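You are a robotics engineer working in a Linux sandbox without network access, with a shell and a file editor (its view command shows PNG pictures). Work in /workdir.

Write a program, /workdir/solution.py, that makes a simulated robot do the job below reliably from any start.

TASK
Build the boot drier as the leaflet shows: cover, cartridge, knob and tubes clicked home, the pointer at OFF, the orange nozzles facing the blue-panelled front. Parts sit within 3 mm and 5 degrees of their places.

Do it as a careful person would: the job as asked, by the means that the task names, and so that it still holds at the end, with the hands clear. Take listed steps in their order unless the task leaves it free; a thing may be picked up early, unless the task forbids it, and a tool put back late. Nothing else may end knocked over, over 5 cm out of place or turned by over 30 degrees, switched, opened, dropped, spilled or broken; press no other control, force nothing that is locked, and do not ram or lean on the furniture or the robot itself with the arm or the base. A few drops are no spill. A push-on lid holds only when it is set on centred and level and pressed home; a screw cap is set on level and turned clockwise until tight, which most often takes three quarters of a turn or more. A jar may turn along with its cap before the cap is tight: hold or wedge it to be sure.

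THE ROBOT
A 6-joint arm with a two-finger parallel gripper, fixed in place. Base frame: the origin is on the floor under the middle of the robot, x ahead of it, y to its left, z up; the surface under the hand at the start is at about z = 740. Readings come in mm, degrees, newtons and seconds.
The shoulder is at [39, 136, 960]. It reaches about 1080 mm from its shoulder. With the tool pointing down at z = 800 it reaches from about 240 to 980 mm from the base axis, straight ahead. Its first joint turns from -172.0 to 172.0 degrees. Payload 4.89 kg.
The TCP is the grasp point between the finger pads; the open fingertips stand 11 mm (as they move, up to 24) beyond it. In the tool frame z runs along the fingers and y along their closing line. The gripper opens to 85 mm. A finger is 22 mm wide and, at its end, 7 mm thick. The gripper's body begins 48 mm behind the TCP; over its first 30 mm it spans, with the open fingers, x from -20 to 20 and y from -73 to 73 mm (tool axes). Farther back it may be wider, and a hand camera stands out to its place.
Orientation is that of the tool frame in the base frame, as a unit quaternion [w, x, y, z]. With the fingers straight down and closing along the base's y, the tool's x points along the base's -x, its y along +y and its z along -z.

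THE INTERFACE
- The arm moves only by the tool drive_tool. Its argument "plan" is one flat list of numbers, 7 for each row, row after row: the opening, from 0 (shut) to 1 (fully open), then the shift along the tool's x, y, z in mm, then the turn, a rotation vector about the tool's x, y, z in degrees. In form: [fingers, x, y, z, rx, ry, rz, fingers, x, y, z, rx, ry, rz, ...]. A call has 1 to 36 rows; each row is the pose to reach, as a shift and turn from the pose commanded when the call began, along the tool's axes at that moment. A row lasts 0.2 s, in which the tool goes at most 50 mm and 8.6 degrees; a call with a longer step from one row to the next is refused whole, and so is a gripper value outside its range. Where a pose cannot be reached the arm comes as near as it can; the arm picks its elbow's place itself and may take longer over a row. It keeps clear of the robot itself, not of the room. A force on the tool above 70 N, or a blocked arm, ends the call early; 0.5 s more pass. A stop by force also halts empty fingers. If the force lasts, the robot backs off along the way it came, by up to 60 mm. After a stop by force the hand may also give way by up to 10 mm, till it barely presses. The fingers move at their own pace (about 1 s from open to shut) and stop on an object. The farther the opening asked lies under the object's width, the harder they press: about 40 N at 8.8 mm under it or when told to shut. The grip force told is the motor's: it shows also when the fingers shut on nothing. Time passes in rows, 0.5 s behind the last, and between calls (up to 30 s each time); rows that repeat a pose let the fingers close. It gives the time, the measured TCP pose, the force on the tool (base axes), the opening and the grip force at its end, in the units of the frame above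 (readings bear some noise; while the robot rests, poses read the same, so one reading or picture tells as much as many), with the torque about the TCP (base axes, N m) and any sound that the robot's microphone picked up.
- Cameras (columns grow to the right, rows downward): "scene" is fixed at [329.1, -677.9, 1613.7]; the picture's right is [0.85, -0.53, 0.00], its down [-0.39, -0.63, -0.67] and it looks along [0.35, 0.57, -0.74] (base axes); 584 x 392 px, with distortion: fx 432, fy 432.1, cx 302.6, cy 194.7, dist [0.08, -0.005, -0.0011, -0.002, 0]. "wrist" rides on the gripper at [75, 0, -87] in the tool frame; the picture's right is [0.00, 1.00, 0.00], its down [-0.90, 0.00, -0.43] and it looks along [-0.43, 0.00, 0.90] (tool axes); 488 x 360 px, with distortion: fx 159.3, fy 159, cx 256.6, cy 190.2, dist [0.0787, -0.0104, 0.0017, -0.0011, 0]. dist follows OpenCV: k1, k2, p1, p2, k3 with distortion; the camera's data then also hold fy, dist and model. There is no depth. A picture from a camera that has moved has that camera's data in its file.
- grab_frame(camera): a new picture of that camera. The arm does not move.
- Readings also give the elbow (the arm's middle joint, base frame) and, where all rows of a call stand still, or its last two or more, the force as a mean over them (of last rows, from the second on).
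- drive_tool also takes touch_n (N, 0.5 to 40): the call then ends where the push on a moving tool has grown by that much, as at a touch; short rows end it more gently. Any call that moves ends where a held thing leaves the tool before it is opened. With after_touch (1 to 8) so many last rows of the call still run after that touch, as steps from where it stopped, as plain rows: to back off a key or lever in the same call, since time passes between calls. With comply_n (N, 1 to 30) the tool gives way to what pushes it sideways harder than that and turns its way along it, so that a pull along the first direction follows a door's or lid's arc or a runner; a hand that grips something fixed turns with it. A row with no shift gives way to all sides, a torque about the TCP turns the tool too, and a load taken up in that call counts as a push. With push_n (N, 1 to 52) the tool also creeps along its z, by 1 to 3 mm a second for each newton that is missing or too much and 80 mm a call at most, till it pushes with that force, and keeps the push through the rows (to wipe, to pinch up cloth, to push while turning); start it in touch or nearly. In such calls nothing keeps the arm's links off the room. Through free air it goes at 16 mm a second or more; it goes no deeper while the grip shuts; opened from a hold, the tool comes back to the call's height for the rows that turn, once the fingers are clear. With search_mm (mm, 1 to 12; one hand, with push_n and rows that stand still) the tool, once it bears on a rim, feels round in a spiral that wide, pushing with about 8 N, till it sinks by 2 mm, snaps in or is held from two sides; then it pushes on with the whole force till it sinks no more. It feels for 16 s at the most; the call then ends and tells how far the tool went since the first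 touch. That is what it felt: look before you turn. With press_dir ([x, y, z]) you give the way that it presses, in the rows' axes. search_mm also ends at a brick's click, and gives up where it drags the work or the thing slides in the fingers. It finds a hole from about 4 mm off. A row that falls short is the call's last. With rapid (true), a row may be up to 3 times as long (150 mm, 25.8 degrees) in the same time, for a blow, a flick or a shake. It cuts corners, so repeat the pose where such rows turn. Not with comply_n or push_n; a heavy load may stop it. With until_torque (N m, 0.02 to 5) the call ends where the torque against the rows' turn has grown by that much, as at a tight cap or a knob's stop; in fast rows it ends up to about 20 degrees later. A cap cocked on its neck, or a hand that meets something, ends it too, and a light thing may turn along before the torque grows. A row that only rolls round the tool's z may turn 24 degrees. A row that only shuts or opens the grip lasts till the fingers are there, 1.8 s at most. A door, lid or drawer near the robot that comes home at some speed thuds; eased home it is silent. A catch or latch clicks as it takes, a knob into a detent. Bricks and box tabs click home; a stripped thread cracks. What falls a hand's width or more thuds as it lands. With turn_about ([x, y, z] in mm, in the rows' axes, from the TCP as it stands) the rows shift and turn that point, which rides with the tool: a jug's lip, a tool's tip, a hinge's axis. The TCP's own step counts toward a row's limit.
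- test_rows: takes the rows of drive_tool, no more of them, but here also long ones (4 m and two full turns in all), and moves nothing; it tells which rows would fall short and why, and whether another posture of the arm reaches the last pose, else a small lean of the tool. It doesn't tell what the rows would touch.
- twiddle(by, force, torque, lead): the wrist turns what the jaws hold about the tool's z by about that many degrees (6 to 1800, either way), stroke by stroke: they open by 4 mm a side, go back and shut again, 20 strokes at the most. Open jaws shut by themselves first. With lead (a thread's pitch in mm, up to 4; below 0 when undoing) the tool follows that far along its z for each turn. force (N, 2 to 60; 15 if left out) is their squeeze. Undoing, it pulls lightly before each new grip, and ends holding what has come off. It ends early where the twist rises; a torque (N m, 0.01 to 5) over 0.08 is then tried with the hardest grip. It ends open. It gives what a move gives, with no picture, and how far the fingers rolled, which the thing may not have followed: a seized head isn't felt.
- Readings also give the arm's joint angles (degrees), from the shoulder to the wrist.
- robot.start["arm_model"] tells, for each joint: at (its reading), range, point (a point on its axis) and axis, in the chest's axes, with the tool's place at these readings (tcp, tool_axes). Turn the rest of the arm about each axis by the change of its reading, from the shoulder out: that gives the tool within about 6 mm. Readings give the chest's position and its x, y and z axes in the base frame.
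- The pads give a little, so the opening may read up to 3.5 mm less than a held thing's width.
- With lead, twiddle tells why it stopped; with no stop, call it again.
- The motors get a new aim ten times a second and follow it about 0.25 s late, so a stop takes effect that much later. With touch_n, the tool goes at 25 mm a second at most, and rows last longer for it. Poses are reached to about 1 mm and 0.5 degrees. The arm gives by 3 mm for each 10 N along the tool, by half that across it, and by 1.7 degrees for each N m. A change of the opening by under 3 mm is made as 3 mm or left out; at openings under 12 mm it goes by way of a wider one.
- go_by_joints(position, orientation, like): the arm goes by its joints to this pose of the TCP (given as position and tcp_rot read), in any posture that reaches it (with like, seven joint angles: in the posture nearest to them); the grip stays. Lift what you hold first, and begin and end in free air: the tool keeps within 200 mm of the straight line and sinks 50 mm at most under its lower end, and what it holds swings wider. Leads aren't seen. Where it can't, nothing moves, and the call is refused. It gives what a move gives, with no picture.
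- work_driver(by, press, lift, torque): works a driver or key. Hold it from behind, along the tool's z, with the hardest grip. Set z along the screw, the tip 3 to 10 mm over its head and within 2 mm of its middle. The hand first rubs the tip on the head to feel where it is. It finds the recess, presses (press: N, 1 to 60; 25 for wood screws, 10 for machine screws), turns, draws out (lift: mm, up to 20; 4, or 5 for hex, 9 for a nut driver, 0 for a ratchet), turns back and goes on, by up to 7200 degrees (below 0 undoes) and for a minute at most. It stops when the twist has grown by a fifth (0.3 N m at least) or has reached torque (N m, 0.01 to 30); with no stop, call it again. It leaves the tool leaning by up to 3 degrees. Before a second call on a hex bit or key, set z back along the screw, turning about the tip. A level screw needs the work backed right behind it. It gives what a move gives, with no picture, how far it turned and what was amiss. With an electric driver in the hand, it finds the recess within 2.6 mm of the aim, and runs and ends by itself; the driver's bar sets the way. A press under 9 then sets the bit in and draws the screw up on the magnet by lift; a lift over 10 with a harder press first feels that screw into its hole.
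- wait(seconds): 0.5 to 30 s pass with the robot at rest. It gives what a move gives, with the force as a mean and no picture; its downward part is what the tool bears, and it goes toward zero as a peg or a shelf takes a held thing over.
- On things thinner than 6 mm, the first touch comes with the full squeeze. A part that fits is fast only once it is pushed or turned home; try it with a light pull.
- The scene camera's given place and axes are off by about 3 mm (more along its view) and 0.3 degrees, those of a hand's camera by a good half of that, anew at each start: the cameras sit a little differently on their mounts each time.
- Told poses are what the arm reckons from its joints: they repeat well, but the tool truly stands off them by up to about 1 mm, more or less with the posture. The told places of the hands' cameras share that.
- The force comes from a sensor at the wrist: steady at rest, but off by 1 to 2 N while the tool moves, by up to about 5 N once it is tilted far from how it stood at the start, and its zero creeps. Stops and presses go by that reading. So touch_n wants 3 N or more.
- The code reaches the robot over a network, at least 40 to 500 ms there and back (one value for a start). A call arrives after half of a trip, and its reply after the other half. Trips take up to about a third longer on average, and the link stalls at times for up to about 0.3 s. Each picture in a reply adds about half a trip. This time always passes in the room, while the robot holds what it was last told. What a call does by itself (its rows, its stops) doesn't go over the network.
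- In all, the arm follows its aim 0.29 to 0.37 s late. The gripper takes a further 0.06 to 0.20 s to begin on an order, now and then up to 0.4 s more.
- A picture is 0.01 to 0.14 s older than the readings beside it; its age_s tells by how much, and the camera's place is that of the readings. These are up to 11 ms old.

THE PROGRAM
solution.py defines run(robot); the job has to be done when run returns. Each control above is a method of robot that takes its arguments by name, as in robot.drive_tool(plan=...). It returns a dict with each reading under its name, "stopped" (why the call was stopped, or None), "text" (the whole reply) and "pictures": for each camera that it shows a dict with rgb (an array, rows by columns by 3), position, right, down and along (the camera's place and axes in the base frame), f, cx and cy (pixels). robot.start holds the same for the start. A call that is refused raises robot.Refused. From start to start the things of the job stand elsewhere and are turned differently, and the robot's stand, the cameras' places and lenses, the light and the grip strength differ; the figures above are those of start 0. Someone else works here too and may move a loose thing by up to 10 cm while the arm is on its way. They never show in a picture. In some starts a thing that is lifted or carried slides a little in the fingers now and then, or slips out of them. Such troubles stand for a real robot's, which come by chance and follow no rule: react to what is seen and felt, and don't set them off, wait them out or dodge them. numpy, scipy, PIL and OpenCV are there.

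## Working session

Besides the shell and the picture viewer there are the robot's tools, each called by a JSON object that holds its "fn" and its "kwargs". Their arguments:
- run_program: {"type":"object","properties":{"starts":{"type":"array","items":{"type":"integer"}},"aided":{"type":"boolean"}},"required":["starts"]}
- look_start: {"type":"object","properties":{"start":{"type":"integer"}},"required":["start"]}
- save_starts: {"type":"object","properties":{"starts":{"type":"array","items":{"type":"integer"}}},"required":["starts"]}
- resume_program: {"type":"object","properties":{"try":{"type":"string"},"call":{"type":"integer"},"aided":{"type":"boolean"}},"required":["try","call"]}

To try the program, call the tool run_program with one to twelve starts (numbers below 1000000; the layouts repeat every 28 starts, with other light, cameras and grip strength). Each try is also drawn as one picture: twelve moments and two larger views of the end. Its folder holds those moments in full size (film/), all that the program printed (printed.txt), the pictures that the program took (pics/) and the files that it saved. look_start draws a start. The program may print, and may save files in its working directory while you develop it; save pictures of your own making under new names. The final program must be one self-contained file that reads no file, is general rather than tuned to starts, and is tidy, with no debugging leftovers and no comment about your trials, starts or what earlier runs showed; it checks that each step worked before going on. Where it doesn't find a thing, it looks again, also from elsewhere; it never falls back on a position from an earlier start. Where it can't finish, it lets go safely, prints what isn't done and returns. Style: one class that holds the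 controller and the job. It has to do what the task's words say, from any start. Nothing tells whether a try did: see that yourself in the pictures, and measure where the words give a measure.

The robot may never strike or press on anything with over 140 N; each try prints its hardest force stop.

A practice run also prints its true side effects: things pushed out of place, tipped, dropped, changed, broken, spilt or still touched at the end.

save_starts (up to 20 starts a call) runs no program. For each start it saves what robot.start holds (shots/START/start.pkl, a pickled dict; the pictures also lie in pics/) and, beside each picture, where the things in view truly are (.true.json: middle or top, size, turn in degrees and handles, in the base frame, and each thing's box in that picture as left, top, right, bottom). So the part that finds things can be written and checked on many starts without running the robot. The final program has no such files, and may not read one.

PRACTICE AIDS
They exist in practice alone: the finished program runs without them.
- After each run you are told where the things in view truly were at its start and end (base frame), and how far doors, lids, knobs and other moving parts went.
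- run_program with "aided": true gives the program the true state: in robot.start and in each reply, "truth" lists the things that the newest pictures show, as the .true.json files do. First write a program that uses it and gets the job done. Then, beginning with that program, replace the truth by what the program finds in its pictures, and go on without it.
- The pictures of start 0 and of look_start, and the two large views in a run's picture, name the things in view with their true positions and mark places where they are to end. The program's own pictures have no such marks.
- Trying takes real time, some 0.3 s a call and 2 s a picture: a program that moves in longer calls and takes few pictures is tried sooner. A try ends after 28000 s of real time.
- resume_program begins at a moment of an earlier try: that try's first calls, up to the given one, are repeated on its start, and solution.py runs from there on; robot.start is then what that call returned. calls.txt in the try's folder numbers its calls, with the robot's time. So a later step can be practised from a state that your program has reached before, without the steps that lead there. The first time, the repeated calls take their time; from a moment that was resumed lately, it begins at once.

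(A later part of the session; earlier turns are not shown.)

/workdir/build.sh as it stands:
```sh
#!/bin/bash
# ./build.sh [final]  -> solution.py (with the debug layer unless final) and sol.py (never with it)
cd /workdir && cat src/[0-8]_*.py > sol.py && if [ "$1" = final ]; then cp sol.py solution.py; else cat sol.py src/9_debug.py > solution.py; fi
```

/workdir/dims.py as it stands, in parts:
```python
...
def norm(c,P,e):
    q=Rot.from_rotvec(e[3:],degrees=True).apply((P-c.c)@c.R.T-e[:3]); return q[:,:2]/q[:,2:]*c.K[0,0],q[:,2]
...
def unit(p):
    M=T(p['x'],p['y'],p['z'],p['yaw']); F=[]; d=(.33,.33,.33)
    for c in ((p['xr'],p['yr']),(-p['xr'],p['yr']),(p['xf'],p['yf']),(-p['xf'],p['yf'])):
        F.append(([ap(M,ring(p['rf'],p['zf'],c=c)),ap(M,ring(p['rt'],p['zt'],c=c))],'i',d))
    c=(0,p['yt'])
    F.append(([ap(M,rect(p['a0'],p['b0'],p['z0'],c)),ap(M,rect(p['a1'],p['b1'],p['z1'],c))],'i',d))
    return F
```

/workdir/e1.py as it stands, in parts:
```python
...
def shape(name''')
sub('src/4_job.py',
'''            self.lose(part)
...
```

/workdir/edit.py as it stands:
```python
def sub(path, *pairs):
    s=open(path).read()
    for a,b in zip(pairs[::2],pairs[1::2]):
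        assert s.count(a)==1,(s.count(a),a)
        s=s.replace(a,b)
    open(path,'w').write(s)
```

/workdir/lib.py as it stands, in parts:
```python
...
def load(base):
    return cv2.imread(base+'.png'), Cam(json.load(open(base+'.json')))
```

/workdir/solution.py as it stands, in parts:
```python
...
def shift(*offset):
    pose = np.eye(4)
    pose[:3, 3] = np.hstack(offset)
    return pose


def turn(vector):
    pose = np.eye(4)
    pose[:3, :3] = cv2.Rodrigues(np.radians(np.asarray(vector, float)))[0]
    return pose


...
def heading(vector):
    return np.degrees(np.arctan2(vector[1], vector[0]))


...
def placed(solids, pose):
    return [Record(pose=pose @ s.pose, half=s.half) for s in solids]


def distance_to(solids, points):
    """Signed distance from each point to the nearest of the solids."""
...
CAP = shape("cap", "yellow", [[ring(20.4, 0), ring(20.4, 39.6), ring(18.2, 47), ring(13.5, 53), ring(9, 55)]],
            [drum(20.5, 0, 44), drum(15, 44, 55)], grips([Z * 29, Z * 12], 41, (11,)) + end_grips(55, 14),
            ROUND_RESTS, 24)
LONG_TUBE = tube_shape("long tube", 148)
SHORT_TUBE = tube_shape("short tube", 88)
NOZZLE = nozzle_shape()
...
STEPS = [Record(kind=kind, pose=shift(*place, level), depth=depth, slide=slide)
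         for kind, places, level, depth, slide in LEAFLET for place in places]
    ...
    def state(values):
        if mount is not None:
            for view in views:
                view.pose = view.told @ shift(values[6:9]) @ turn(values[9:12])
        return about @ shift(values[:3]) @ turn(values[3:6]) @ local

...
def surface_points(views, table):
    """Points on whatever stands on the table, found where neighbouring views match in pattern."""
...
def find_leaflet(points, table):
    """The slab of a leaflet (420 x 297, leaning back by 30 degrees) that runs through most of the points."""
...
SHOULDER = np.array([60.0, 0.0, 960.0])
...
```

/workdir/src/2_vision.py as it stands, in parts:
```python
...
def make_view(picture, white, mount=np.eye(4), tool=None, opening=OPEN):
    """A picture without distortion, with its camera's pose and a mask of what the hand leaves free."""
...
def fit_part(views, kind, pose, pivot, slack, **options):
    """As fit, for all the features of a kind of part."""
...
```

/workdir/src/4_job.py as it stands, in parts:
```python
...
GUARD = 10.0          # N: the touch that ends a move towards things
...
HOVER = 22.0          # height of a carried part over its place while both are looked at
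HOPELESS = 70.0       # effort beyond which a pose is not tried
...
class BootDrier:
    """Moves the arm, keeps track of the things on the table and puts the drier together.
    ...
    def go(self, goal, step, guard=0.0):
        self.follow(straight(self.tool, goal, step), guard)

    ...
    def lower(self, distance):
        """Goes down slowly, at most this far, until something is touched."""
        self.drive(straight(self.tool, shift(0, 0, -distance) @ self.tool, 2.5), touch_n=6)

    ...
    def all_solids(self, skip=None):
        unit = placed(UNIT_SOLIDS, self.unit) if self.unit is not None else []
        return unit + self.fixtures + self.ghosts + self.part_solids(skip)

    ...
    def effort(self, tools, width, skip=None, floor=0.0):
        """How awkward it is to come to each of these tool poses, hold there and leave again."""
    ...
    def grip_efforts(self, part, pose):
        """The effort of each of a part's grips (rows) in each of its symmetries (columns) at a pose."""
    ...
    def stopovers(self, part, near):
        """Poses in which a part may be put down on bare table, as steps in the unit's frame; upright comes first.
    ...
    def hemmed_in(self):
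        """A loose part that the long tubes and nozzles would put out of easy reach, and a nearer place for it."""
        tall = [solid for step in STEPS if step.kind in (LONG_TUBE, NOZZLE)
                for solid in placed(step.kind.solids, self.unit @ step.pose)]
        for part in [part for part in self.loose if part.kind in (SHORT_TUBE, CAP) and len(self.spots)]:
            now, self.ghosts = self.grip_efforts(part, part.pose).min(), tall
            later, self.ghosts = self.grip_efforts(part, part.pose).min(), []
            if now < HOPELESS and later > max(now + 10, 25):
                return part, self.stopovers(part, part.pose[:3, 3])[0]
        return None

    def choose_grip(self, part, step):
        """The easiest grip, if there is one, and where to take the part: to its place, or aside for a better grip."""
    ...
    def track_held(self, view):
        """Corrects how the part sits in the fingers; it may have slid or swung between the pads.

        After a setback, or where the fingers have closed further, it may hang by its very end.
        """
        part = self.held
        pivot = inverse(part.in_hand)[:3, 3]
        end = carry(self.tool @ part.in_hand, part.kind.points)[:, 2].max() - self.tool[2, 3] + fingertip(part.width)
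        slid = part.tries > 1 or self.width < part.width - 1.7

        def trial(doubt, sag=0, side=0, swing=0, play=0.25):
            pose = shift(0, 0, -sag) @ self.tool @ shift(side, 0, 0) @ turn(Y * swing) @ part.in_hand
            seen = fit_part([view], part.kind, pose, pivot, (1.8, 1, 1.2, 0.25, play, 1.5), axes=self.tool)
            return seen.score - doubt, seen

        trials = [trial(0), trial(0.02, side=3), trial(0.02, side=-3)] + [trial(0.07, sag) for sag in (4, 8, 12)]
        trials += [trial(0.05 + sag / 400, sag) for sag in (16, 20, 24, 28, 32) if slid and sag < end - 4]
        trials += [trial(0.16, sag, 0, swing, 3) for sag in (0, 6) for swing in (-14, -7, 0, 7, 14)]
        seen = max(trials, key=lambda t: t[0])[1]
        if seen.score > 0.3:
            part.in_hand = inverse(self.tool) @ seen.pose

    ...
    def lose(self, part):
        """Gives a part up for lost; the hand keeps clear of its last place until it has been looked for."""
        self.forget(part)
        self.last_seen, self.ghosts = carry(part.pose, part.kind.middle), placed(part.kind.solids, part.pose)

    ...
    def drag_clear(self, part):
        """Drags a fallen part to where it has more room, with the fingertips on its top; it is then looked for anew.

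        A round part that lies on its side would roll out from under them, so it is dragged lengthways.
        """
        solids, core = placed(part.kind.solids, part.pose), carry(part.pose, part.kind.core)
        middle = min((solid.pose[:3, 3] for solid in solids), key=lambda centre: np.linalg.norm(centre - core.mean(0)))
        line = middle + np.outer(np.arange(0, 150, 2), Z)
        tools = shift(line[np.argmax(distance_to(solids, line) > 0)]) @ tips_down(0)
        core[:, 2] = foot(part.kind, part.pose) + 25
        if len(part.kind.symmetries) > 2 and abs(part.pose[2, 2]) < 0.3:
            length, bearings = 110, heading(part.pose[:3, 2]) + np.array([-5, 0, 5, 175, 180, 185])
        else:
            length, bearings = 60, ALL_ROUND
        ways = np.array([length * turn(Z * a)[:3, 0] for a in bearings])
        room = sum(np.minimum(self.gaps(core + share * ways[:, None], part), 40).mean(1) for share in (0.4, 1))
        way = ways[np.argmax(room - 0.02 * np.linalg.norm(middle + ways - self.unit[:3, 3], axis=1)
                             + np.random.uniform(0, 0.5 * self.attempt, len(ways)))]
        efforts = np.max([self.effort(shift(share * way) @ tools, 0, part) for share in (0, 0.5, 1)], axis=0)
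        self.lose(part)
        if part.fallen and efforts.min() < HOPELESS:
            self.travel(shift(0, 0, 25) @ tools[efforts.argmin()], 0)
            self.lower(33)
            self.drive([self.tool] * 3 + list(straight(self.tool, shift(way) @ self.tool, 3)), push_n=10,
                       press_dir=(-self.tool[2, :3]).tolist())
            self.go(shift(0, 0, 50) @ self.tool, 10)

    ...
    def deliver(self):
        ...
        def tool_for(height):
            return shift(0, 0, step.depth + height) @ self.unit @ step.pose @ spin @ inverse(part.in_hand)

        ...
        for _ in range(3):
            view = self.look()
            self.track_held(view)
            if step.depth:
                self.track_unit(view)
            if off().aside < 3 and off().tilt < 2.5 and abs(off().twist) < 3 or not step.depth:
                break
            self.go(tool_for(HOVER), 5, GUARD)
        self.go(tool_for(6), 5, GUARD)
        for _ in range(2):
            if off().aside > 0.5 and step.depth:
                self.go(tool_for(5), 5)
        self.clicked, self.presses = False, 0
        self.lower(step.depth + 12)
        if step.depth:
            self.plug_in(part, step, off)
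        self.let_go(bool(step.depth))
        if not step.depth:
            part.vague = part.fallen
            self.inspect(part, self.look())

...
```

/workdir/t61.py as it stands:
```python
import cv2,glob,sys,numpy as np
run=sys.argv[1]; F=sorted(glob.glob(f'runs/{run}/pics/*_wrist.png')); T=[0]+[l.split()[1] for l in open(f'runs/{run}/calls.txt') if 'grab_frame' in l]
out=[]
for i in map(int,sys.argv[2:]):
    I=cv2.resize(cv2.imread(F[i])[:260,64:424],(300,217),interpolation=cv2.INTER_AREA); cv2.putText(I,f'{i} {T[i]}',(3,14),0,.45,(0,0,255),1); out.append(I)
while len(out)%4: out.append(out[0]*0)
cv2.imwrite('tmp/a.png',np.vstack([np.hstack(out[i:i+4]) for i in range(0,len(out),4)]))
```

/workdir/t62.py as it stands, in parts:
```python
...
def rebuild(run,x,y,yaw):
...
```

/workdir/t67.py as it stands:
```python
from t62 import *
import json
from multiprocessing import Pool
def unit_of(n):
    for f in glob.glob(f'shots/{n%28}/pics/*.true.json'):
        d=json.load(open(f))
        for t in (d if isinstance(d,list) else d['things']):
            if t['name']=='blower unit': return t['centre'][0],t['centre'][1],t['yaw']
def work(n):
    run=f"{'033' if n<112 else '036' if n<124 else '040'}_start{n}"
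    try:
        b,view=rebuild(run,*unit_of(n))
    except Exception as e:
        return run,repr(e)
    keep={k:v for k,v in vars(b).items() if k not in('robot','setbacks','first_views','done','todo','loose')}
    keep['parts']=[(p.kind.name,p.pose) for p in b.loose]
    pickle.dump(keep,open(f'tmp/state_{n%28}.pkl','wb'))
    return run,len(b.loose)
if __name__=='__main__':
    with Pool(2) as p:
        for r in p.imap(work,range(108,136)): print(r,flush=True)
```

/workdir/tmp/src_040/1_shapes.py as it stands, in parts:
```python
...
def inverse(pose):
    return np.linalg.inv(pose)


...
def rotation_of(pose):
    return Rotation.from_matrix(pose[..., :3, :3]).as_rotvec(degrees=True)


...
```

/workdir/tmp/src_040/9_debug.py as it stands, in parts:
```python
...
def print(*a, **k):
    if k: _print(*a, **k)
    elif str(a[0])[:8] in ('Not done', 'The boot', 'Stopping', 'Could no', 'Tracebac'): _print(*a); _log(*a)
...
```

View /workdir/runs/040_start126/film.png

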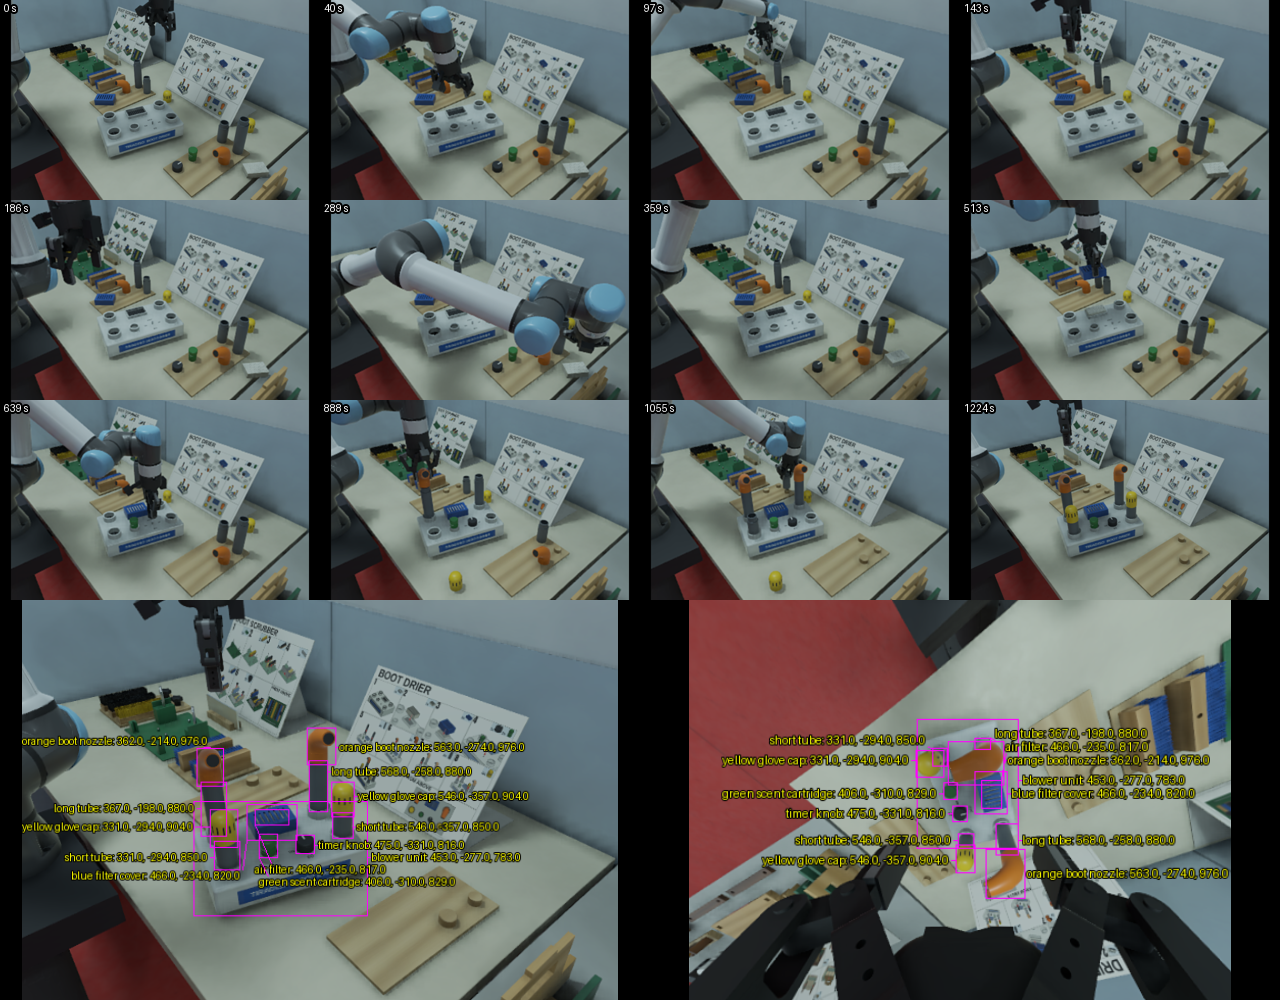

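```bash
cd /workdir && python3 - <<'EOF'
from edit import sub
sub('src/4_job.py','''        """A loose part that the long tubes and nozzles would put out of easy reach, and a nearer place for it."""
        tall = [solid for step in STEPS if step.kind in (LONG_TUBE, NOZZLE)
                for solid in placed(step.kind.solids, self.unit @ step.pose)]
        for part in [part for part in self.loose if part.kind in (SHORT_TUBE, CAP) and len(self.spots)]:
            now, self.ghosts = self.grip_efforts(part, part.pose).min(), tall
            later, self.ghosts = self.grip_efforts(part, part.pose).min(), []
            if now < HOPELESS and later > max(now + 10, 25):
                return part, self.stopovers(part, part.pose[:3, 3])[0]
        return None
''','''        """A loose part for which the long tubes and nozzles would leave no reach to spare, and a nearer place."""
        tall = [solid for step in STEPS if step.kind in (LONG_TUBE, NOZZLE)
                for solid in placed(step.kind.solids, self.unit @ step.pose)]
        for part in [part for part in self.loose if part.kind in (SHORT_TUBE, CAP) and len(self.spots)]:
            poses = part.pose, shift(90 * turn(Z * heading(part.pose[:3, 3]))[:3, 0]) @ part.pose
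            now, self.ghosts = [self.grip_efforts(part, pose).min() for pose in poses], tall
            later, self.ghosts = [self.grip_efforts(part, pose).min() for pose in poses], []
            if now[0] < HOPELESS and (later[0] > max(now[0] + 10, 25) or now[1] < 25 and later[1] > HOPELESS):
                return part, self.stopovers(part, part.pose[:3, 3])[0]
        return None
''')
sub('src/4_job.py','''        way = ways[np.argmax(room - 0.02 * np.linalg.norm(middle + ways - self.unit[:3, 3], axis=1)
                             + np.random.uniform(0, 0.5 * self.attempt, len(ways)))]
        efforts = np.max([self.effort(shift(share * way) @ tools, 0, part) for share in (0, 0.5, 1)], axis=0)
        self.lose(part)
''','''        merits = (room - 0.02 * np.linalg.norm(middle + ways - self.unit[:3, 3], axis=1)
                  + np.random.uniform(0, 0.5 * self.attempt, len(ways)))
        for way in ways[np.argsort(-merits)[:len(ways) // 2]]:
            efforts = np.max([self.effort(shift(share * way) @ tools, 0, part) for share in (0, 0.5, 1)], axis=0)
            if efforts.min() < HOPELESS:
                break
        self.lose(part)
''')
EOF
./build.sh final; awk 'length > 120' solution.py
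cat > t73.py <<'EOF'
from t69 import *
import time
def state2(n):
    b=state(n)
    V=[Record(raw=r,pose=p,lens=l,free=f,white=w,maps={}) for r,p,l,f,w in pickle.load(open(f'tmp/leafv_{n}.pkl','rb'))]
    points = surface_points(V, b.table); keep=b.fixtures; b.fixtures=[]
    points = points[distance_to(b.all_solids(), points) > 22]
    points = points[cKDTree(points).query(points, 12)[0][:, -1] < 20]
    near = np.linalg.norm(points - b.unit[:3, 3], axis=1) < 620
    leaf=find_leaflet(V,points[near],b.table); b.fixtures=leaf+keep[1:]
    points = points[distance_to(leaf, points) > 15]; b.clutter=cKDTree(np.vstack([points,SHOULDER]))
    return b
def work(n):
    b=state2(n); t=time.time()
    out=[f'{n:2d} leaf {b.fixtures[0].pose[:3,3].round()}']
    for p in b.loose:
        e=b.grip_efforts(p,p.pose).min()
        if e>20: out.append(f'{p.kind.name} {e:.0f}')
    b.done,b.todo=STEPS[:4],STEPS[4:]; b.loose=[p for p in b.loose if p.kind in (CAP,LONG_TUBE,SHORT_TUBE,NOZZLE)]
    t=time.time()
    for _ in range(4):
        h=b.hemmed_in()
        if not h: break
        out.append(f'fetch {h[0].kind.name} {h[0].pose[:2,3].round()} -> {(b.unit@h[1].pose)[:2,3].round()} {b.choose_grip(*h) is not None}'); h[0].pose=b.unit@h[1].pose
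    return ' | '.join(out)+f' ({time.time()-t:.0f}s)'
if __name__=='__main__':
    with Pool(2) as p:
        for r in p.imap(work,range(28)): print(r,flush=True)
EOF
OMP_NUM_THREADS=1 timeout 575 python3 t73.py
```

```text
 0 leaf [951. -74. 866.] (8s)
 1 leaf [ 758. -658.  866.] (8s)
 2 leaf [ 867. -302.  866.] (6s)
 3 leaf [ 965. -301.  866.] (5s)
 4 leaf [ 793. -258.  866.] | fetch cap [ 781. -535.] -> [319. 363.] True (15s)
 5 leaf [ 841. -233.  867.] (10s)
 6 leaf [ 907. -305.  866.] (6s)
 7 leaf [ 937. -298.  866.] (7s)
 8 leaf [ 914. -149.  866.] (10s)
 9 leaf [ 862. -350.  866.] (8s)
10 leaf [ 867. -249.  866.] (6s)
11 leaf [ 866. -246.  866.] | fetch cap [ 857. -590.] -> [ 320. -505.] True (17s)
12 leaf [ 715. -717.  867.] | fetch short tube [ 792. -453.] -> [568. -96.] True (14s)
13 leaf [ 860. -230.  866.] (8s)
14 leaf [ 845. -279.  866.] | fetch cap [ 801. -547.] -> [ 293. -476.] True (20s)
15 leaf [ 833. -140.  866.] (9s)
16 leaf [ 866. -252.  867.] (8s)
17 leaf [ 855. -212.  865.] (9s)
18 leaf [ 855. -307.  866.] (10s)
19 leaf [965.  48. 866.] (7s)
20 leaf [ 914. -300.  865.] (10s)
21 leaf [ 866. -199.  866.] (7s)
22 leaf [715. 716. 866.] | fetch short tube [425. 783.] -> [345. 383.] True | fetch cap [618. 639.] -> [525. 143.] True (24s)
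23 leaf [ 862. -348.  866.] (9s)
24 leaf [ 862. -249.  866.] (7s)
25 leaf [ 903. -179.  866.] (10s)
26 leaf [ 831. -240.  866.] (9s)
27 leaf [ 866. -200.  866.] (9s)
```

```bash
cd /workdir && cat > t74.py <<'EOF'
from t73 import *
b=state2(16)
loose=[p for p in b.loose if p.kind in (CAP,LONG_TUBE,SHORT_TUBE,NOZZLE)]
cap=[p for p in loose if p.kind is CAP and p.pose[1,3]<0][0]
for k in range(4,11):
    b.done,b.todo=STEPS[:k],STEPS[k:]; b.loose=list(loose)
    row=[]
    for q in (cap.pose,shift(912,-588,b.table),shift(90 * turn(Z * heading(cap.pose[:3, 3]))[:3, 0])@cap.pose):
        row.append(round(b.grip_efforts(cap,q).min()))
    step=STEPS[k]
    print(k,row,'next',step.kind.name,(b.unit@step.pose)[:3,3].round())
    part=min([p for p in loose if p.kind is step.kind],key=lambda part: np.linalg.norm((part.pose - b.unit @ step.pose)[:3, 3]))
    loose=[p for p in loose if p is not part]
EOF
python3 t74.py; grep -n "FIRST_TALL_STEP" -B22 src/1_shapes.py | tail -32
```

```text
4 [4, 171, 48] next long tube [ 466. -166.  807.]
5 [4, 505, 506] next long tube [ 675. -143.  807.]
6 [4, 144, 506] next nozzle [ 466. -166.  937.]
7 [5, 505, 506] next nozzle [ 675. -143.  937.]
8 [5, 505, 506] next short tube [ 471. -268.  807.]
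9 [5, 505, 506] next short tube [ 693. -244.  807.]
10 [5, 505, 506] next cap [ 471. -268.  877.]
257-TRAY, SCENT_SOCKET, SHAFT = (0, 45), (-36, -45), (36, -45)
258-REAR_SOCKETS = ((-105, 52), (105, 52))
259-FRONT_SOCKETS = ((-112, -50), (112, -50))
260-UNIT_SOLIDS = ([block(300, 186, 0, DECK), block(80, 52, DECK, 80, *TRAY), drum(18.5, DECK, 80, *SCENT_SOCKET),
261-                drum(3, DECK, 79, *SHAFT)] + [drum(24.5, DECK, 86, *s) for s in REAR_SOCKETS + FRONT_SOCKETS])
262-DECK_EDGE = mark([oblong(297.5, 181.5, DECK)], 0)
263-OPENINGS = {s: mark([ring(19.1, DECK, *s), ring(19.3, 84.7, *s)], 1) for s in REAR_SOCKETS + FRONT_SOCKETS}
264-OPENINGS[TRAY] = mark([oblong(72.8, 44.8, DECK, *TRAY), oblong(73, 45, 78.7, *TRAY)], 1)
265-OPENINGS[SCENT_SOCKET] = mark([ring(14.2, 78.8, *SCENT_SOCKET)], 1)
266-
267-# The leaflet's steps: the part, where it goes, the height of its foot there, how deep it is plugged in,
268-# and how far it is left to slide down by itself because its seat has no room for the fingers.
269-LEAFLET = ((FILTER, [TRAY], DECK, 14, 9),
270-           (COVER, [TRAY], DECK, 14, 0),
271-           (CARTRIDGE, [SCENT_SOCKET], DECK, 14, 0),
272-           (KNOB, [SHAFT], DECK, 14, 0),
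273-           (LONG_TUBE, REAR_SOCKETS, DECK, 20, 0),
274-           (NOZZLE, REAR_SOCKETS, DECK + 130, 18, 0),
275-           (SHORT_TUBE, FRONT_SOCKETS, DECK, 20, 0),
276-           (CAP, FRONT_SOCKETS, DECK + 70, 18, 0))
277-STEPS = [Record(kind=kind, pose=shift(*place, level), depth=depth, slide=slide)
278-         for kind, places, level, depth, slide in LEAFLET for place in places]
279:FIRST_TALL_STEP = next(step for step in STEPS if step.kind is LONG_TUBE)
```

```bash
cd /workdir && python3 - <<'EOF'
from edit import sub
sub('src/4_job.py','''        """A loose part for which the long tubes and nozzles would leave no reach to spare, and a nearer place."""
''','''        """A loose part that the long tubes and nozzles would put out of easy reach, and a nearer place for it."""
''')
sub('src/4_job.py','''            poses = part.pose, shift(90 * turn(Z * heading(part.pose[:3, 3]))[:3, 0]) @ part.pose
            now, self.ghosts = [self.grip_efforts(part, pose).min() for pose in poses], tall
            later, self.ghosts = [self.grip_efforts(part, pose).min() for pose in poses], []
            if now[0] < HOPELESS and (later[0] > max(now[0] + 10, 25) or now[1] < 25 and later[1] > HOPELESS):
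''','''            now, self.ghosts = self.grip_efforts(part, part.pose).min(), tall
            later, self.ghosts = self.grip_efforts(part, part.pose).min(), []
            if now < HOPELESS and later > max(now + 10, 25):
''')
EOF
./build.sh final; diff tmp/sol_040.py solution.py | grep -c '^[<>]'; ls runs/040_start124/film; awk '$4=="grab_frame"{n++; printf "%d:%s(%s) ", n,$2,$1}' runs/040_start124/calls.txt
```

```text
32
00_0s.png
01_40s.png
02_96s.png
03_145s.png
04_193s.png
05_290s.png
06_365s.png
07_518s.png
08_645s.png
09_910s.png
10_1073s.png
11_1235s.png
1:6.0(3) 2:8.3(5) 3:10.7(7) 4:13.0(9) 5:17.8(12) 6:20.7(14) 7:23.5(16) 8:27.4(19) 9:40.2(22) 10:44.4(24) 11:49.9(27) 12:90.1(31) 13:111.8(39) 14:121.8(46) 15:132.9(50) 16:153.9(58) 17:168.7(67) 18:193.1(72) 19:218.1(81) 20:219.9(83) 21:221.8(85) 22:252.6(95) 23:272.6(106) 24:277.9(109) 25:280.1(111) 26:282.3(113) 27:290.0(116) 28:295.7(120) 29:301.5(124) 30:307.1(128) 31:325.1(131) 32:339.5(139) 33:353.1(148) 34:364.8(152) 35:382.6(160) 36:384.8(162) 37:387.0(164) 38:398.3(167) 39:406.2(171) 40:415.1(175) 41:423.9(179) 42:443.7(182) 43:464.3(190) 44:476.5(197) 45:488.0(200) 46:511.3(208) 47:523.5(215) 48:536.1(223) 49:545.3(226) 50:565.0(234) 51:579.6(243) 52:592.4(247) 53:609.0(255) 54:620.7(262) 55:633.2(265) 56:649.6(273) 57:651.8(275) 58:655.5(278) 59:661.5(282) 60:665.4(285) 61:690.6(289) 62:693.8(292) 63:739.4(297) 64:743.1(300) 65:767.7(304) 66:776.5(309) 67:802.0(313) 68:826.3(317) 69:850.6(321) 70:873.2(325) 71:888.0(327) 72:941.9(336) 73:972.2(343) 74:974.0(345) 75:989.2(352) 76:1002.2(355) 77:1026.0(363) 78:1046.5(372) 79:1064.9(376) 80:1084.9(384) 81:1097.4(391) 82:1114.5(395) 83:1137.4(404) 84:1149.2(411) 85:1175.5(416) 86:1205.7(425) 87:1215.0(430) 88:1219.2(433) 89:1221.4(435) 90:1223.7(437) 
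```

View /workdir/runs/040_start124/film.png

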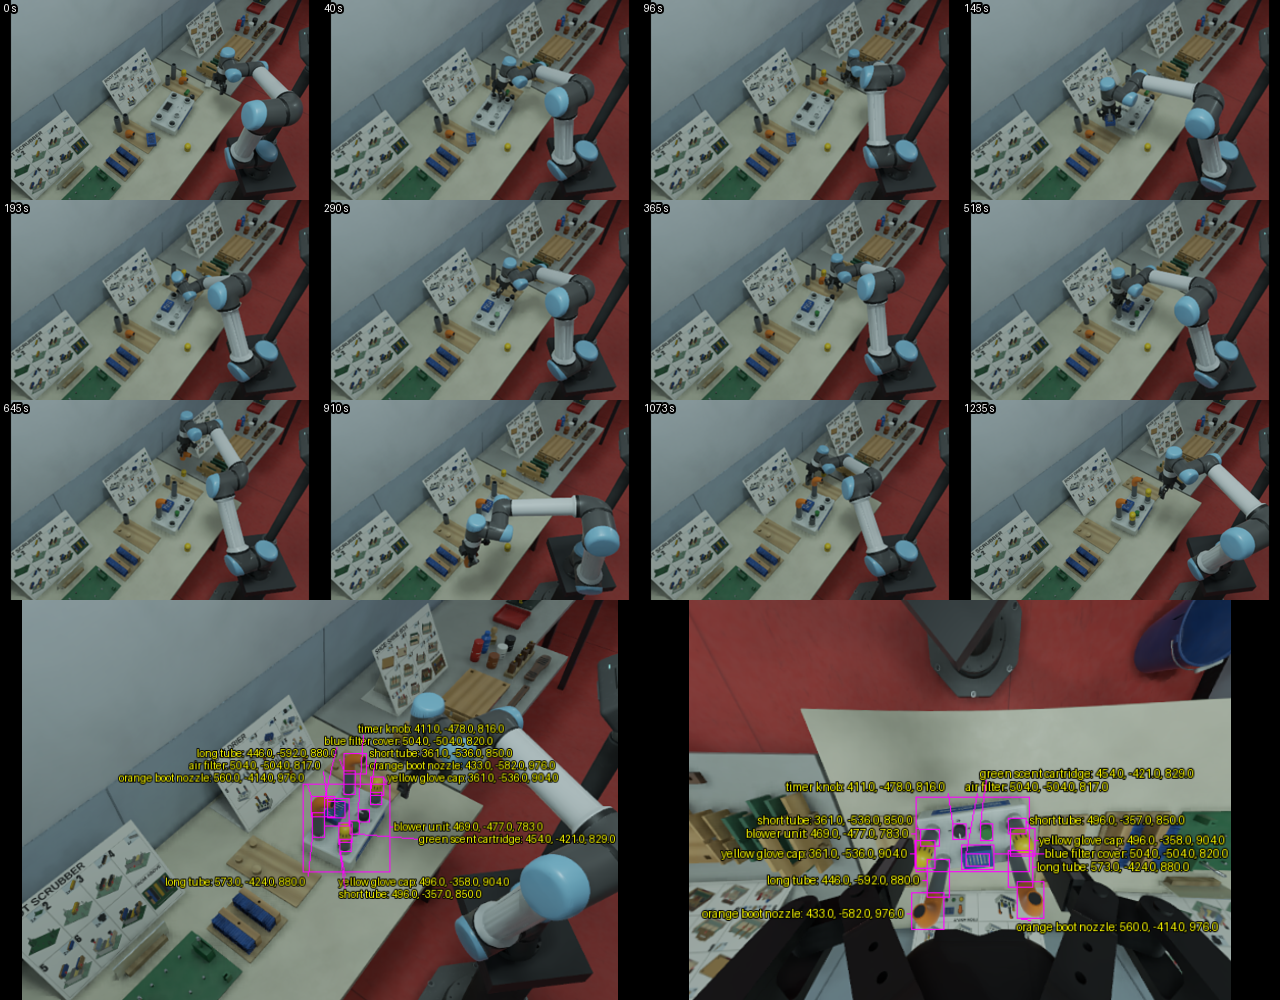

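```bash
cd /workdir && python3 t61.py 040_start124 55 56 57 58 59 60 61 62 63 64 65 66 && sed -n 262,315p runs/040_start124/calls.txt | awk '{printf "%s %s %s; ",$1,$2,substr($4,1,4)}'
```

```text
262 620.7 grab; 263 624.5 driv; 264 633.0 driv; 265 633.2 grab; 266 636.3 driv; 267 638.8 driv; 268 640.8 driv; 269 642.5 driv; 270 645.2 driv; 271 647.4 driv; 272 649.5 driv; 273 649.6 grab; 274 651.6 driv; 275 651.8 grab; 276 654.0 driv; 277 655.3 driv; 278 655.5 grab; 279 658.1 driv; 280 659.2 driv; 281 661.4 driv; 282 661.5 grab; 283 663.9 driv; 284 665.2 driv; 285 665.4 grab; 286 668.1 driv; 287 679.4 driv; 288 690.5 driv; 289 690.6 grab; 290 692.3 driv; 291 693.7 driv; 292 693.8 grab; 293 703.0 driv; 294 728.3 driv; 295 730.7 driv; 296 739.2 driv; 297 739.4 grab; 298 741.4 driv; 299 743.0 driv; 300 743.1 grab; 301 752.3 driv; 302 759.0 driv; 303 767.5 driv; 304 767.7 grab; 305 769.7 driv; 306 770.9 driv; 307 772.6 driv; 308 776.4 driv; 309 776.5 grab; 310 786.0 driv; 311 793.3 driv; 312 801.9 driv; 313 802.0 grab; 314 810.9 driv; 315 817.6 driv; 
```

View /workdir/tmp/a.png

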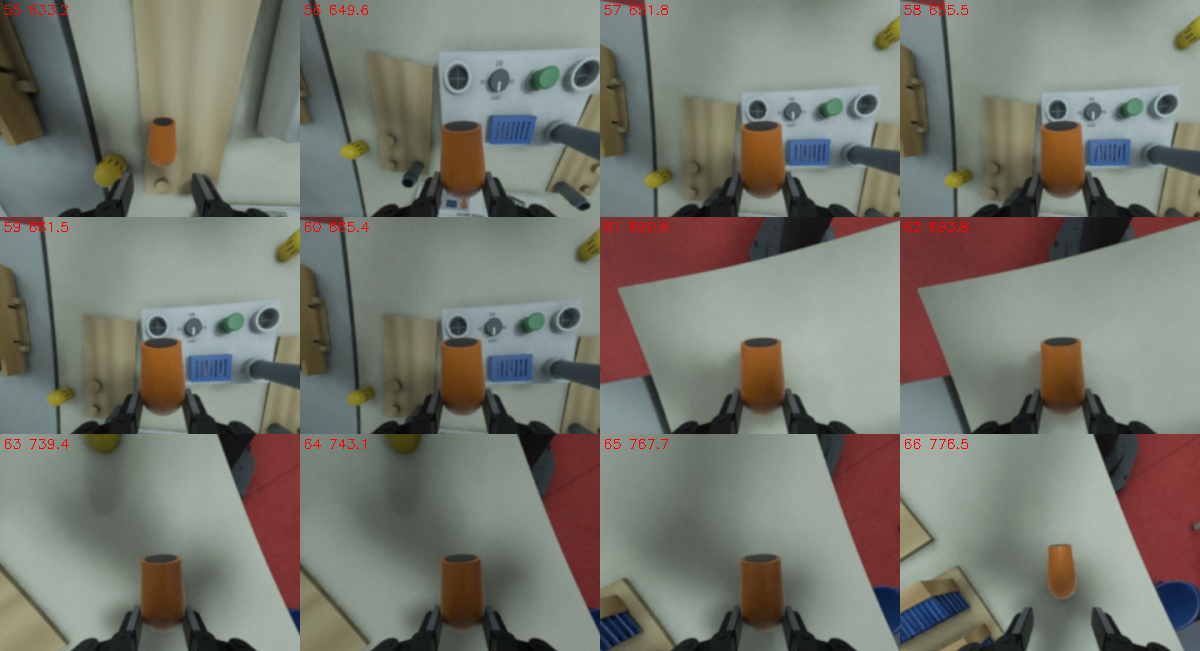

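```bash
cd /workdir && cat > t75.py <<'EOF'
from t67 import *
b,view=rebuild('040_start124',*unit_of(124))
F=sorted(glob.glob('runs/040_start124/pics/*_wrist.png')); st=pickle.load(open('shots/0/start.pkl','rb')); b0=BootDrier(Record(start=st,Refused=KeyError))
off=inverse(b0.tool)@make_view(st['pictures']['wrist'],np.ones(3)).told
for i in (52,56,57,58,59,60,61,62,63,64,65):
    v=view(i,41); tool=v.told@inverse(off)
    step=STEPS[6] if i==52 else STEPS[7]
    seat=b.unit@step.pose
    # upright nozzle under the tool, facing like in the seat relative to the tool of picture 56
    if i in (52,56): rel=inverse(tool)@shift(*tool[:2,3]*0,0)@shift(0,0,step.depth+22)@seat; print('rel',rel[:3,3].round(1),rotation_of(rel).round())
    pivot=inverse(rel)[:3,3]; row=[]
    for sag in (0,4,8,12,16):
        seen=fit_part([v],NOZZLE,shift(0,0,-sag)@tool@rel,pivot,(1.8,1,1.2,.25,.25,1.5),axes=tool)
        d=(inverse(tool)@seen.pose)[:3,3]-rel[:3,3]; row.append('%.2f %s'%(seen.score,d.round().astype(int)))
    print(i,tool[:3,3].round(),row)
EOF
python3 t75.py
```

```text
rel [ 102.7 -199.6 -104. ] [-121.  133.    0.]
52 [ 784. -347.  874.] ['0.00 [0 0 0]', '0.00 [0 0 4]', '0.00 [0 0 8]', '0.00 [ 0  0 12]', '0.00 [ 0  0 16]']
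rel [-0.  -0.6 45.4] [-127.  127.    0.]
56 [ 446. -591. 1022.] ['0.29 [1 0 0]', '0.30 [ 0 -1  4]', '0.33 [-1 -1  8]', '0.33 [ 1 -1 13]', '0.35 [ 0  0 15]']
57 [ 444. -589. 1022.] ['0.25 [ 1 -1 -1]', '0.26 [ 0 -1  5]', '0.25 [-1 -1  7]', '0.36 [ 1  0 13]', '0.36 [ 0  0 15]']
58 [ 444. -589. 1022.] ['0.26 [ 1 -1 -1]', '0.25 [ 0 -1  5]', '0.25 [-1 -1  8]', '0.37 [ 1  0 13]', '0.38 [ 0  0 15]']
59 [ 443. -590. 1022.] ['0.29 [ 1 -1 -1]', '0.25 [0 0 4]', '0.26 [-1  0  9]', '0.40 [ 1  0 13]', '0.41 [ 0  0 15]']
60 [ 443. -590. 1021.] ['0.31 [ 1 -1 -1]', '0.26 [1 0 4]', '0.27 [0 0 9]', '0.41 [ 1  0 13]', '0.41 [ 0  0 15]']
61 [ 157. -529.  807.] ['0.19 [ 1 -1  0]', '0.21 [0 0 4]', '0.26 [ 0 -1  8]', '0.27 [-1  0 11]', '0.37 [ 0  0 15]']
62 [ 157. -529.  807.] ['0.18 [2 0 0]', '0.21 [1 0 4]', '0.21 [ 0 -1  8]', '0.27 [-1  0 12]', '0.39 [ 0  0 16]']
63 [583. -91. 810.] ['0.25 [2 0 1]', '0.29 [1 0 6]', '0.29 [ 0 -1  9]', '0.43 [-1 -1 14]', '0.43 [-2  0 16]']
64 [583. -91. 810.] ['0.25 [2 0 1]', '0.29 [1 0 6]', '0.30 [ 1 -1  9]', '0.40 [ 0 -1 14]', '0.41 [-1 -1 15]']
65 [683.  10. 812.] ['0.20 [ 2 -1  0]', '0.23 [1 0 5]', '0.25 [0 0 9]', '0.37 [ 0 -1 14]', '0.39 [-1  0 15]']
```

```bash
cd /workdir && cat >> t75.py <<'EOF'
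print()
for i in (56,59,63):
    v=view(i,41); tool=v.told@inverse(off); res=[]
    for sag in (0,6,12,18,24,30):
      for side in (-8,0,8):
        for swing in (-21,-14,-7,0,7,14,21):
            seen=fit_part([v],NOZZLE,shift(0,0,-sag)@tool@shift(side,0,0)@turn(Y*swing)@rel,pivot,(1.8,1,1.2,.25,3,1.5),axes=tool)
            h=inverse(tool)@seen.pose; d=(h@inverse(rel)); res.append((round(seen.score,2),(sag,side,swing),d[:3,3].round().astype(int).tolist(),rotation_of(d).round().astype(int).tolist()))
    for r in sorted(res,reverse=True)[:5]: print(i,r)
EOF
python3 t75.py | tail -16; sed -n '/^def nozzle_shape/,/^def box_grips/p' src/1_shapes.py
```

```text
56 (np.float64(0.66), (12, 8, 0), [3, 0, 11], [0, -9, -2])
56 (np.float64(0.59), (0, -8, -21), [-4, 0, -1], [0, -21, -1])
56 (np.float64(0.58), (12, 0, -7), [3, 0, 12], [0, -8, -2])
56 (np.float64(0.58), (12, 0, -21), [2, -1, 13], [0, -10, -1])
56 (np.float64(0.57), (18, 0, -14), [1, 0, 15], [0, -10, -2])
59 (np.float64(0.71), (12, 8, 0), [3, 0, 11], [0, -9, -2])
59 (np.float64(0.69), (6, 8, -7), [4, 0, 9], [0, -8, -2])
59 (np.float64(0.67), (12, 8, -7), [3, 0, 11], [0, -9, -2])
59 (np.float64(0.63), (18, 8, 0), [2, 0, 13], [0, -8, -2])
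59 (np.float64(0.62), (18, 8, -7), [2, 0, 13], [0, -9, -2])
63 (np.float64(0.56), (18, 8, 0), [3, -1, 15], [0, -6, -2])
63 (np.float64(0.56), (18, 8, -21), [1, -1, 17], [0, -10, -2])
63 (np.float64(0.55), (24, 8, -14), [1, -1, 19], [0, -10, -1])
63 (np.float64(0.54), (12, 8, 0), [4, -1, 13], [0, -5, -2])
63 (np.float64(0.54), (12, 8, -7), [4, -1, 13], [0, -6, -2])
def nozzle_shape():
    stations = [(20.2, 0, 0, 0), (20.2, 0, 31, 5), (20, -6.5, 45, 30), (17.7, -19, 56.2, 54), (12.8, -51.7, 67.7, 74)]
    rings = [carry(shift(0, y, z) @ turn(X * a), ring(r, 0)) for r, y, z, a in stations]
    solids = []
    for (r0, y0, z0, _), (r1, y1, z1, _) in zip(stations, stations[1:]):
        pose = shift(0, y0, z0) @ turn(X * np.degrees(np.arctan2(y0 - y1, z1 - z0)))
        solids += placed([drum((r0 + r1) / 2, -4 * (z0 > 0), np.hypot(y1 - y0, z1 - z0))], pose)
    mouth = shift(0, *stations[-1][1:3]) @ turn(X * stations[-1][3])
    holds = (grips([Z * 32, Z * 20], 41, (10,), (90, 270)) + grips([Z * 9], 41, (9,), (0, 180), worth=4.0)
             + grips([(0, -35, 61.8)], 37, (9,), (0, 90, 180, 270), turn(X * 70), worth=12.0))
    openings = [mark([carry(mouth, ring(10.8, 0))], 1, mouth[:3, 2]), mark([ring(16.3, 0)], 1, -Z)]
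    chord = mouth[:3, 3] / np.linalg.norm(mouth[:3, 3])
    return shape("nozzle", "orange", list(zip(rings, rings[1:])), solids, holds, ([0, 0, 0], [0, 90, 0], [0, -90, 0]),
                 1, openings, top=70.0, flip=shift(mouth[:3, 3]) @ turn(180 * np.cross(X, chord)))


def box_grips(length, width, height, level, reaches):
```

```bash
cd /workdir && python3 - <<'EOF'
from edit import sub
sub('src/4_job.py','''        trials += [trial(0.16, sag, 0, swing, 3) for sag in (0, 6) for swing in (-14, -7, 0, 7, 14)]
''','''        sags = [0, 6] + [sag for sag in (12, 18) if slid and sag < end - 4]
        trials += [trial(0.16, sag, 0, swing, 3) for sag in sags for swing in (-14, -7, 0, 7, 14)]
''')
sub('src/4_job.py','''        self.go(tool_for(6), 5, GUARD)
        for _ in range(2):
            if off().aside > 0.5 and step.depth:
                self.go(tool_for(5), 5)
        self.clicked, self.presses = False, 0
        self.lower(step.depth + 12)
''','''        height = 6 if step.depth else HOVER
        self.go(tool_for(height), 5, GUARD)
        for _ in range(2):
            if off().aside > 0.5 and step.depth:
                self.go(tool_for(5), 5)
        self.clicked, self.presses = False, 0
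        self.lower(step.depth + height + 6)
''')
EOF
./build.sh final; awk 'length > 120' solution.py
cat > t76.py <<'EOF'
from t67 import *
b,view=rebuild('040_start124',*unit_of(124))
st=pickle.load(open('shots/0/start.pkl','rb')); b0=BootDrier(Record(start=st,Refused=KeyError))
off=inverse(b0.tool)@make_view(st['pictures']['wrist'],np.ones(3)).told
tool=view(56,41).told@inverse(off); rel=inverse(tool)@shift(0,0,STEPS[7].depth+22)@b.unit@STEPS[7].pose
b.held=Record(kind=NOZZLE,in_hand=rel,width=39,tries=1); b.width=39
for i in (56,57,58,59,60):
    v=view(i,41); b.tool=v.told@inverse(off); b.held.tries=1+(i>57)
    b.track_held(v); d=b.held.in_hand@inverse(rel); print(i,d[:3,3].round(),rotation_of(d).round())
EOF
python3 t76.py; diff tmp/sol_040.py solution.py
```

```text
56 [-3. -0.  0.] [ -0. -15.  -2.]
57 [-3.  0. -1.] [ -0. -15.  -2.]
58 [-3.  1. -1.] [ -0. -15.  -3.]
59 [-2.  0. -1.] [ -0. -15.  -2.]
60 [-2.  0. -1.] [ -0. -15.  -2.]
838,839c838,842
< def find_leaflet(points, table):
<     """The slab of a leaflet (420 x 297, leaning back by 30 degrees) that runs through most of the points."""
---
> def find_leaflet(views, points, table):
>     """The slab of a leaflet (420 x 297, leaning back by 30 degrees) that runs through most of the points.
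> 
>     Its ends are where the white of its paper begins and ends in the views.
>     """
851,854c854,862
<     left, right = np.percentile(best[:, 1], (0.5, 99.5))
<     base = np.median(best[:, 0]) * np.tan(np.radians(30))
<     return placed([block(30, max(840 - (right - left), 424), base, base + 305, np.median(best[:, 0]) + 13,
<                          (left + right) / 2)], pose)
---
>     depth, across = np.median(best[:, 0]), np.percentile(best[:, 1], (0.5, 99.5)).mean() + np.arange(-290, 291, 2)
>     base, rise = depth * np.tan(np.radians(30)), 0
>     grid = carry(pose, np.array([[(depth, y, base + z) for y in across] for z in range(40, 280, 8)]))
>     for view in views:
>         pixels = project(view, grid)
>         free, blue = sample(view.free, pixels) > 0.99, sample(picture_map(view, "rgb"), pixels)[..., 2]
>         rise += (np.clip(blue[:, 4:] - blue[:, :-4], -0.1, 0.1) * free[:, 4:] * free[:, :-4]).sum(0)
>     middle = across[np.argmax(rise[:-210] - rise[210:]) + 2] + 210
>     return placed([block(30, 426, base, base + 305, depth + 13, middle)], pose)
1310c1318,1319
<         self.fixtures = find_leaflet(points[np.linalg.norm(points - self.unit[:3, 3], axis=1) < 620], self.table)
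---
>         near = np.linalg.norm(points - self.unit[:3, 3], axis=1) < 620
>         self.fixtures = find_leaflet(views, points[near], self.table)
1367c1376,1377
<         trials += [trial(0.16, sag, 0, swing, 3) for sag in (0, 6) for swing in (-14, -7, 0, 7, 14)]
---
>         sags = [0, 6] + [sag for sag in (12, 18) if slid and sag < end - 4]
>         trials += [trial(0.16, sag, 0, swing, 3) for sag in sags for swing in (-14, -7, 0, 7, 14)]
1515,1517c1525,1530
<         way = ways[np.argmax(room - 0.02 * np.linalg.norm(middle + ways - self.unit[:3, 3], axis=1)
<                              + np.random.uniform(0, 0.5 * self.attempt, len(ways)))]
<         efforts = np.max([self.effort(shift(share * way) @ tools, 0, part) for share in (0, 0.5, 1)], axis=0)
---
>         merits = (room - 0.02 * np.linalg.norm(middle + ways - self.unit[:3, 3], axis=1)
>                   + np.random.uniform(0, 0.5 * self.attempt, len(ways)))
>         for way in ways[np.argsort(-merits)[:len(ways) // 2]]:
>             efforts = np.max([self.effort(shift(share * way) @ tools, 0, part) for share in (0, 0.5, 1)], axis=0)
>             if efforts.min() < HOPELESS:
>                 break
1607c1620,1621
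<         self.go(tool_for(6), 5, GUARD)
---
>         height = 6 if step.depth else HOVER
>         self.go(tool_for(height), 5, GUARD)
1612c1626
<         self.lower(step.depth + 12)
---
>         self.lower(step.depth + height + 6)
```

```bash
cd /workdir && python3 - <<'EOF'
from edit import sub
sub('src/4_job.py','''        sags = [0, 6] + [sag for sag in (12, 18) if slid and sag < end - 4]
        trials += [trial(0.16, sag, 0, swing, 3) for sag in sags for swing in (-14, -7, 0, 7, 14)]
''','''        slides = [(0, 0), (6, 0)] + [(sag, side) for sag in (9, 15) for side in (-7, 0, 7) if slid and sag < end - 4]
        trials += [trial(0.16, sag, side, swing, 3) for sag, side in slides for swing in (-14, -7, 0, 7, 14)]
''')
EOF
./build.sh final; awk 'length > 120' solution.py; time python3 t76.py
```

```text
56 [-3. -0.  0.] [ -0. -15.  -2.]
57 [-3.  0. -1.] [ -0. -15.  -2.]
58 [-3.  1. -1.] [ -0. -15.  -3.]
59 [ 3. -0. 10.] [-0. -9. -2.]
60 [ 3. -0. 11.] [-0. -9. -2.]
real	0m28.236s
user	0m31.712s
sys	0m0.708s
```

```bash
cd /workdir && cat > t77.py <<'EOF'
from t67 import *
st=pickle.load(open('shots/0/start.pkl','rb')); b0=BootDrier(Record(start=st,Refused=KeyError))
off=inverse(b0.tool)@make_view(st['pictures']['wrist'],np.ones(3)).told
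W={'filter':44,'cover':58,'cartridge':32,'knob':36,'long tube':38,'short tube':38,'nozzle':41,'cap':41}
def work(n):
    run=f'040_start{n}'; b,view=rebuild(run,*unit_of(n)); out=[]
    N=len(glob.glob(f'runs/{run}/pics/*_wrist.png')); k=0
    for i in range(12,N):
        tool=view(i).told@inverse(off)
        for j in range(k,min(k+2,12)):
            step=STEPS[j]; pose=shift(0,0,step.depth+22)@b.unit@step.pose; rel=inverse(tool)@pose
            local=inverse(pose)@tool
            if np.hypot(*local[:2,3])<22 and 0<local[2,3]<step.kind.height+8:
                w=W[step.kind.name]; v=view(i,w); res=[]
                for tries in (1,2):
                    b.held=Record(kind=step.kind,in_hand=rel,width=w-2,tries=tries); b.width=w-2; b.tool=tool
                    b.track_held(v); res.append(b.held.in_hand)
                d=res[1]@inverse(res[0]); out.append(f'{step.kind.name}@{i}:{np.linalg.norm(d[:3,3]):.0f}/{np.linalg.norm(rotation_of(d)):.0f}'); k=j+1
                break
    return n,out
if __name__=='__main__':
    with Pool(2) as p:
        for r in p.imap(work,(125,129,130,131,135,133)): print(r,flush=True)
EOF
OMP_NUM_THREADS=1 timeout 575 python3 t77.py
```

```text
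(125, ['cover@13:0/0', 'cartridge@19:0/0', 'long tube@26:0/0', 'nozzle@27:0/0', 'nozzle@29:0/0', 'short tube@39:0/0', 'cap@40:0/0', 'cap@43:0/0'])
(129, ['cover@13:6/15', 'cartridge@19:0/0', 'long tube@27:0/0', 'nozzle@28:0/0', 'nozzle@31:0/0', 'short tube@41:0/0', 'cap@42:0/0', 'cap@45:0/0'])
(130, ['cover@13:0/0', 'cartridge@19:0/0', 'long tube@28:0/0', 'nozzle@29:0/0', 'nozzle@31:0/0', 'short tube@40:0/0', 'short tube@43:0/0', 'cap@45:0/0'])
(131, ['cover@13:0/0', 'cartridge@19:0/0', 'long tube@26:0/0', 'nozzle@27:0/0', 'nozzle@29:0/0', 'short tube@39:0/0', 'cap@40:0/0', 'cap@43:0/0'])
(135, ['cover@13:0/0', 'cartridge@19:0/0', 'long tube@25:0/0', 'nozzle@26:0/0', 'nozzle@28:0/0', 'short tube@37:0/0', 'short tube@40:0/0', 'cap@43:0/0', 'cap@46:0/0'])
(133, ['cover@13:0/0', 'cartridge@36:0/0', 'long tube@51:0/0', 'nozzle@52:0/0', 'nozzle@55:0/0', 'short tube@64:0/0', 'short tube@67:0/0', 'cap@68:0/0'])
```

```bash
cd /workdir && ./build.sh final && cp solution.py tmp/sol_041.py && rm -rf tmp/src_041 && cp -r src tmp/src_041
grep -c DEBUG solution.py
```

```text
0
```

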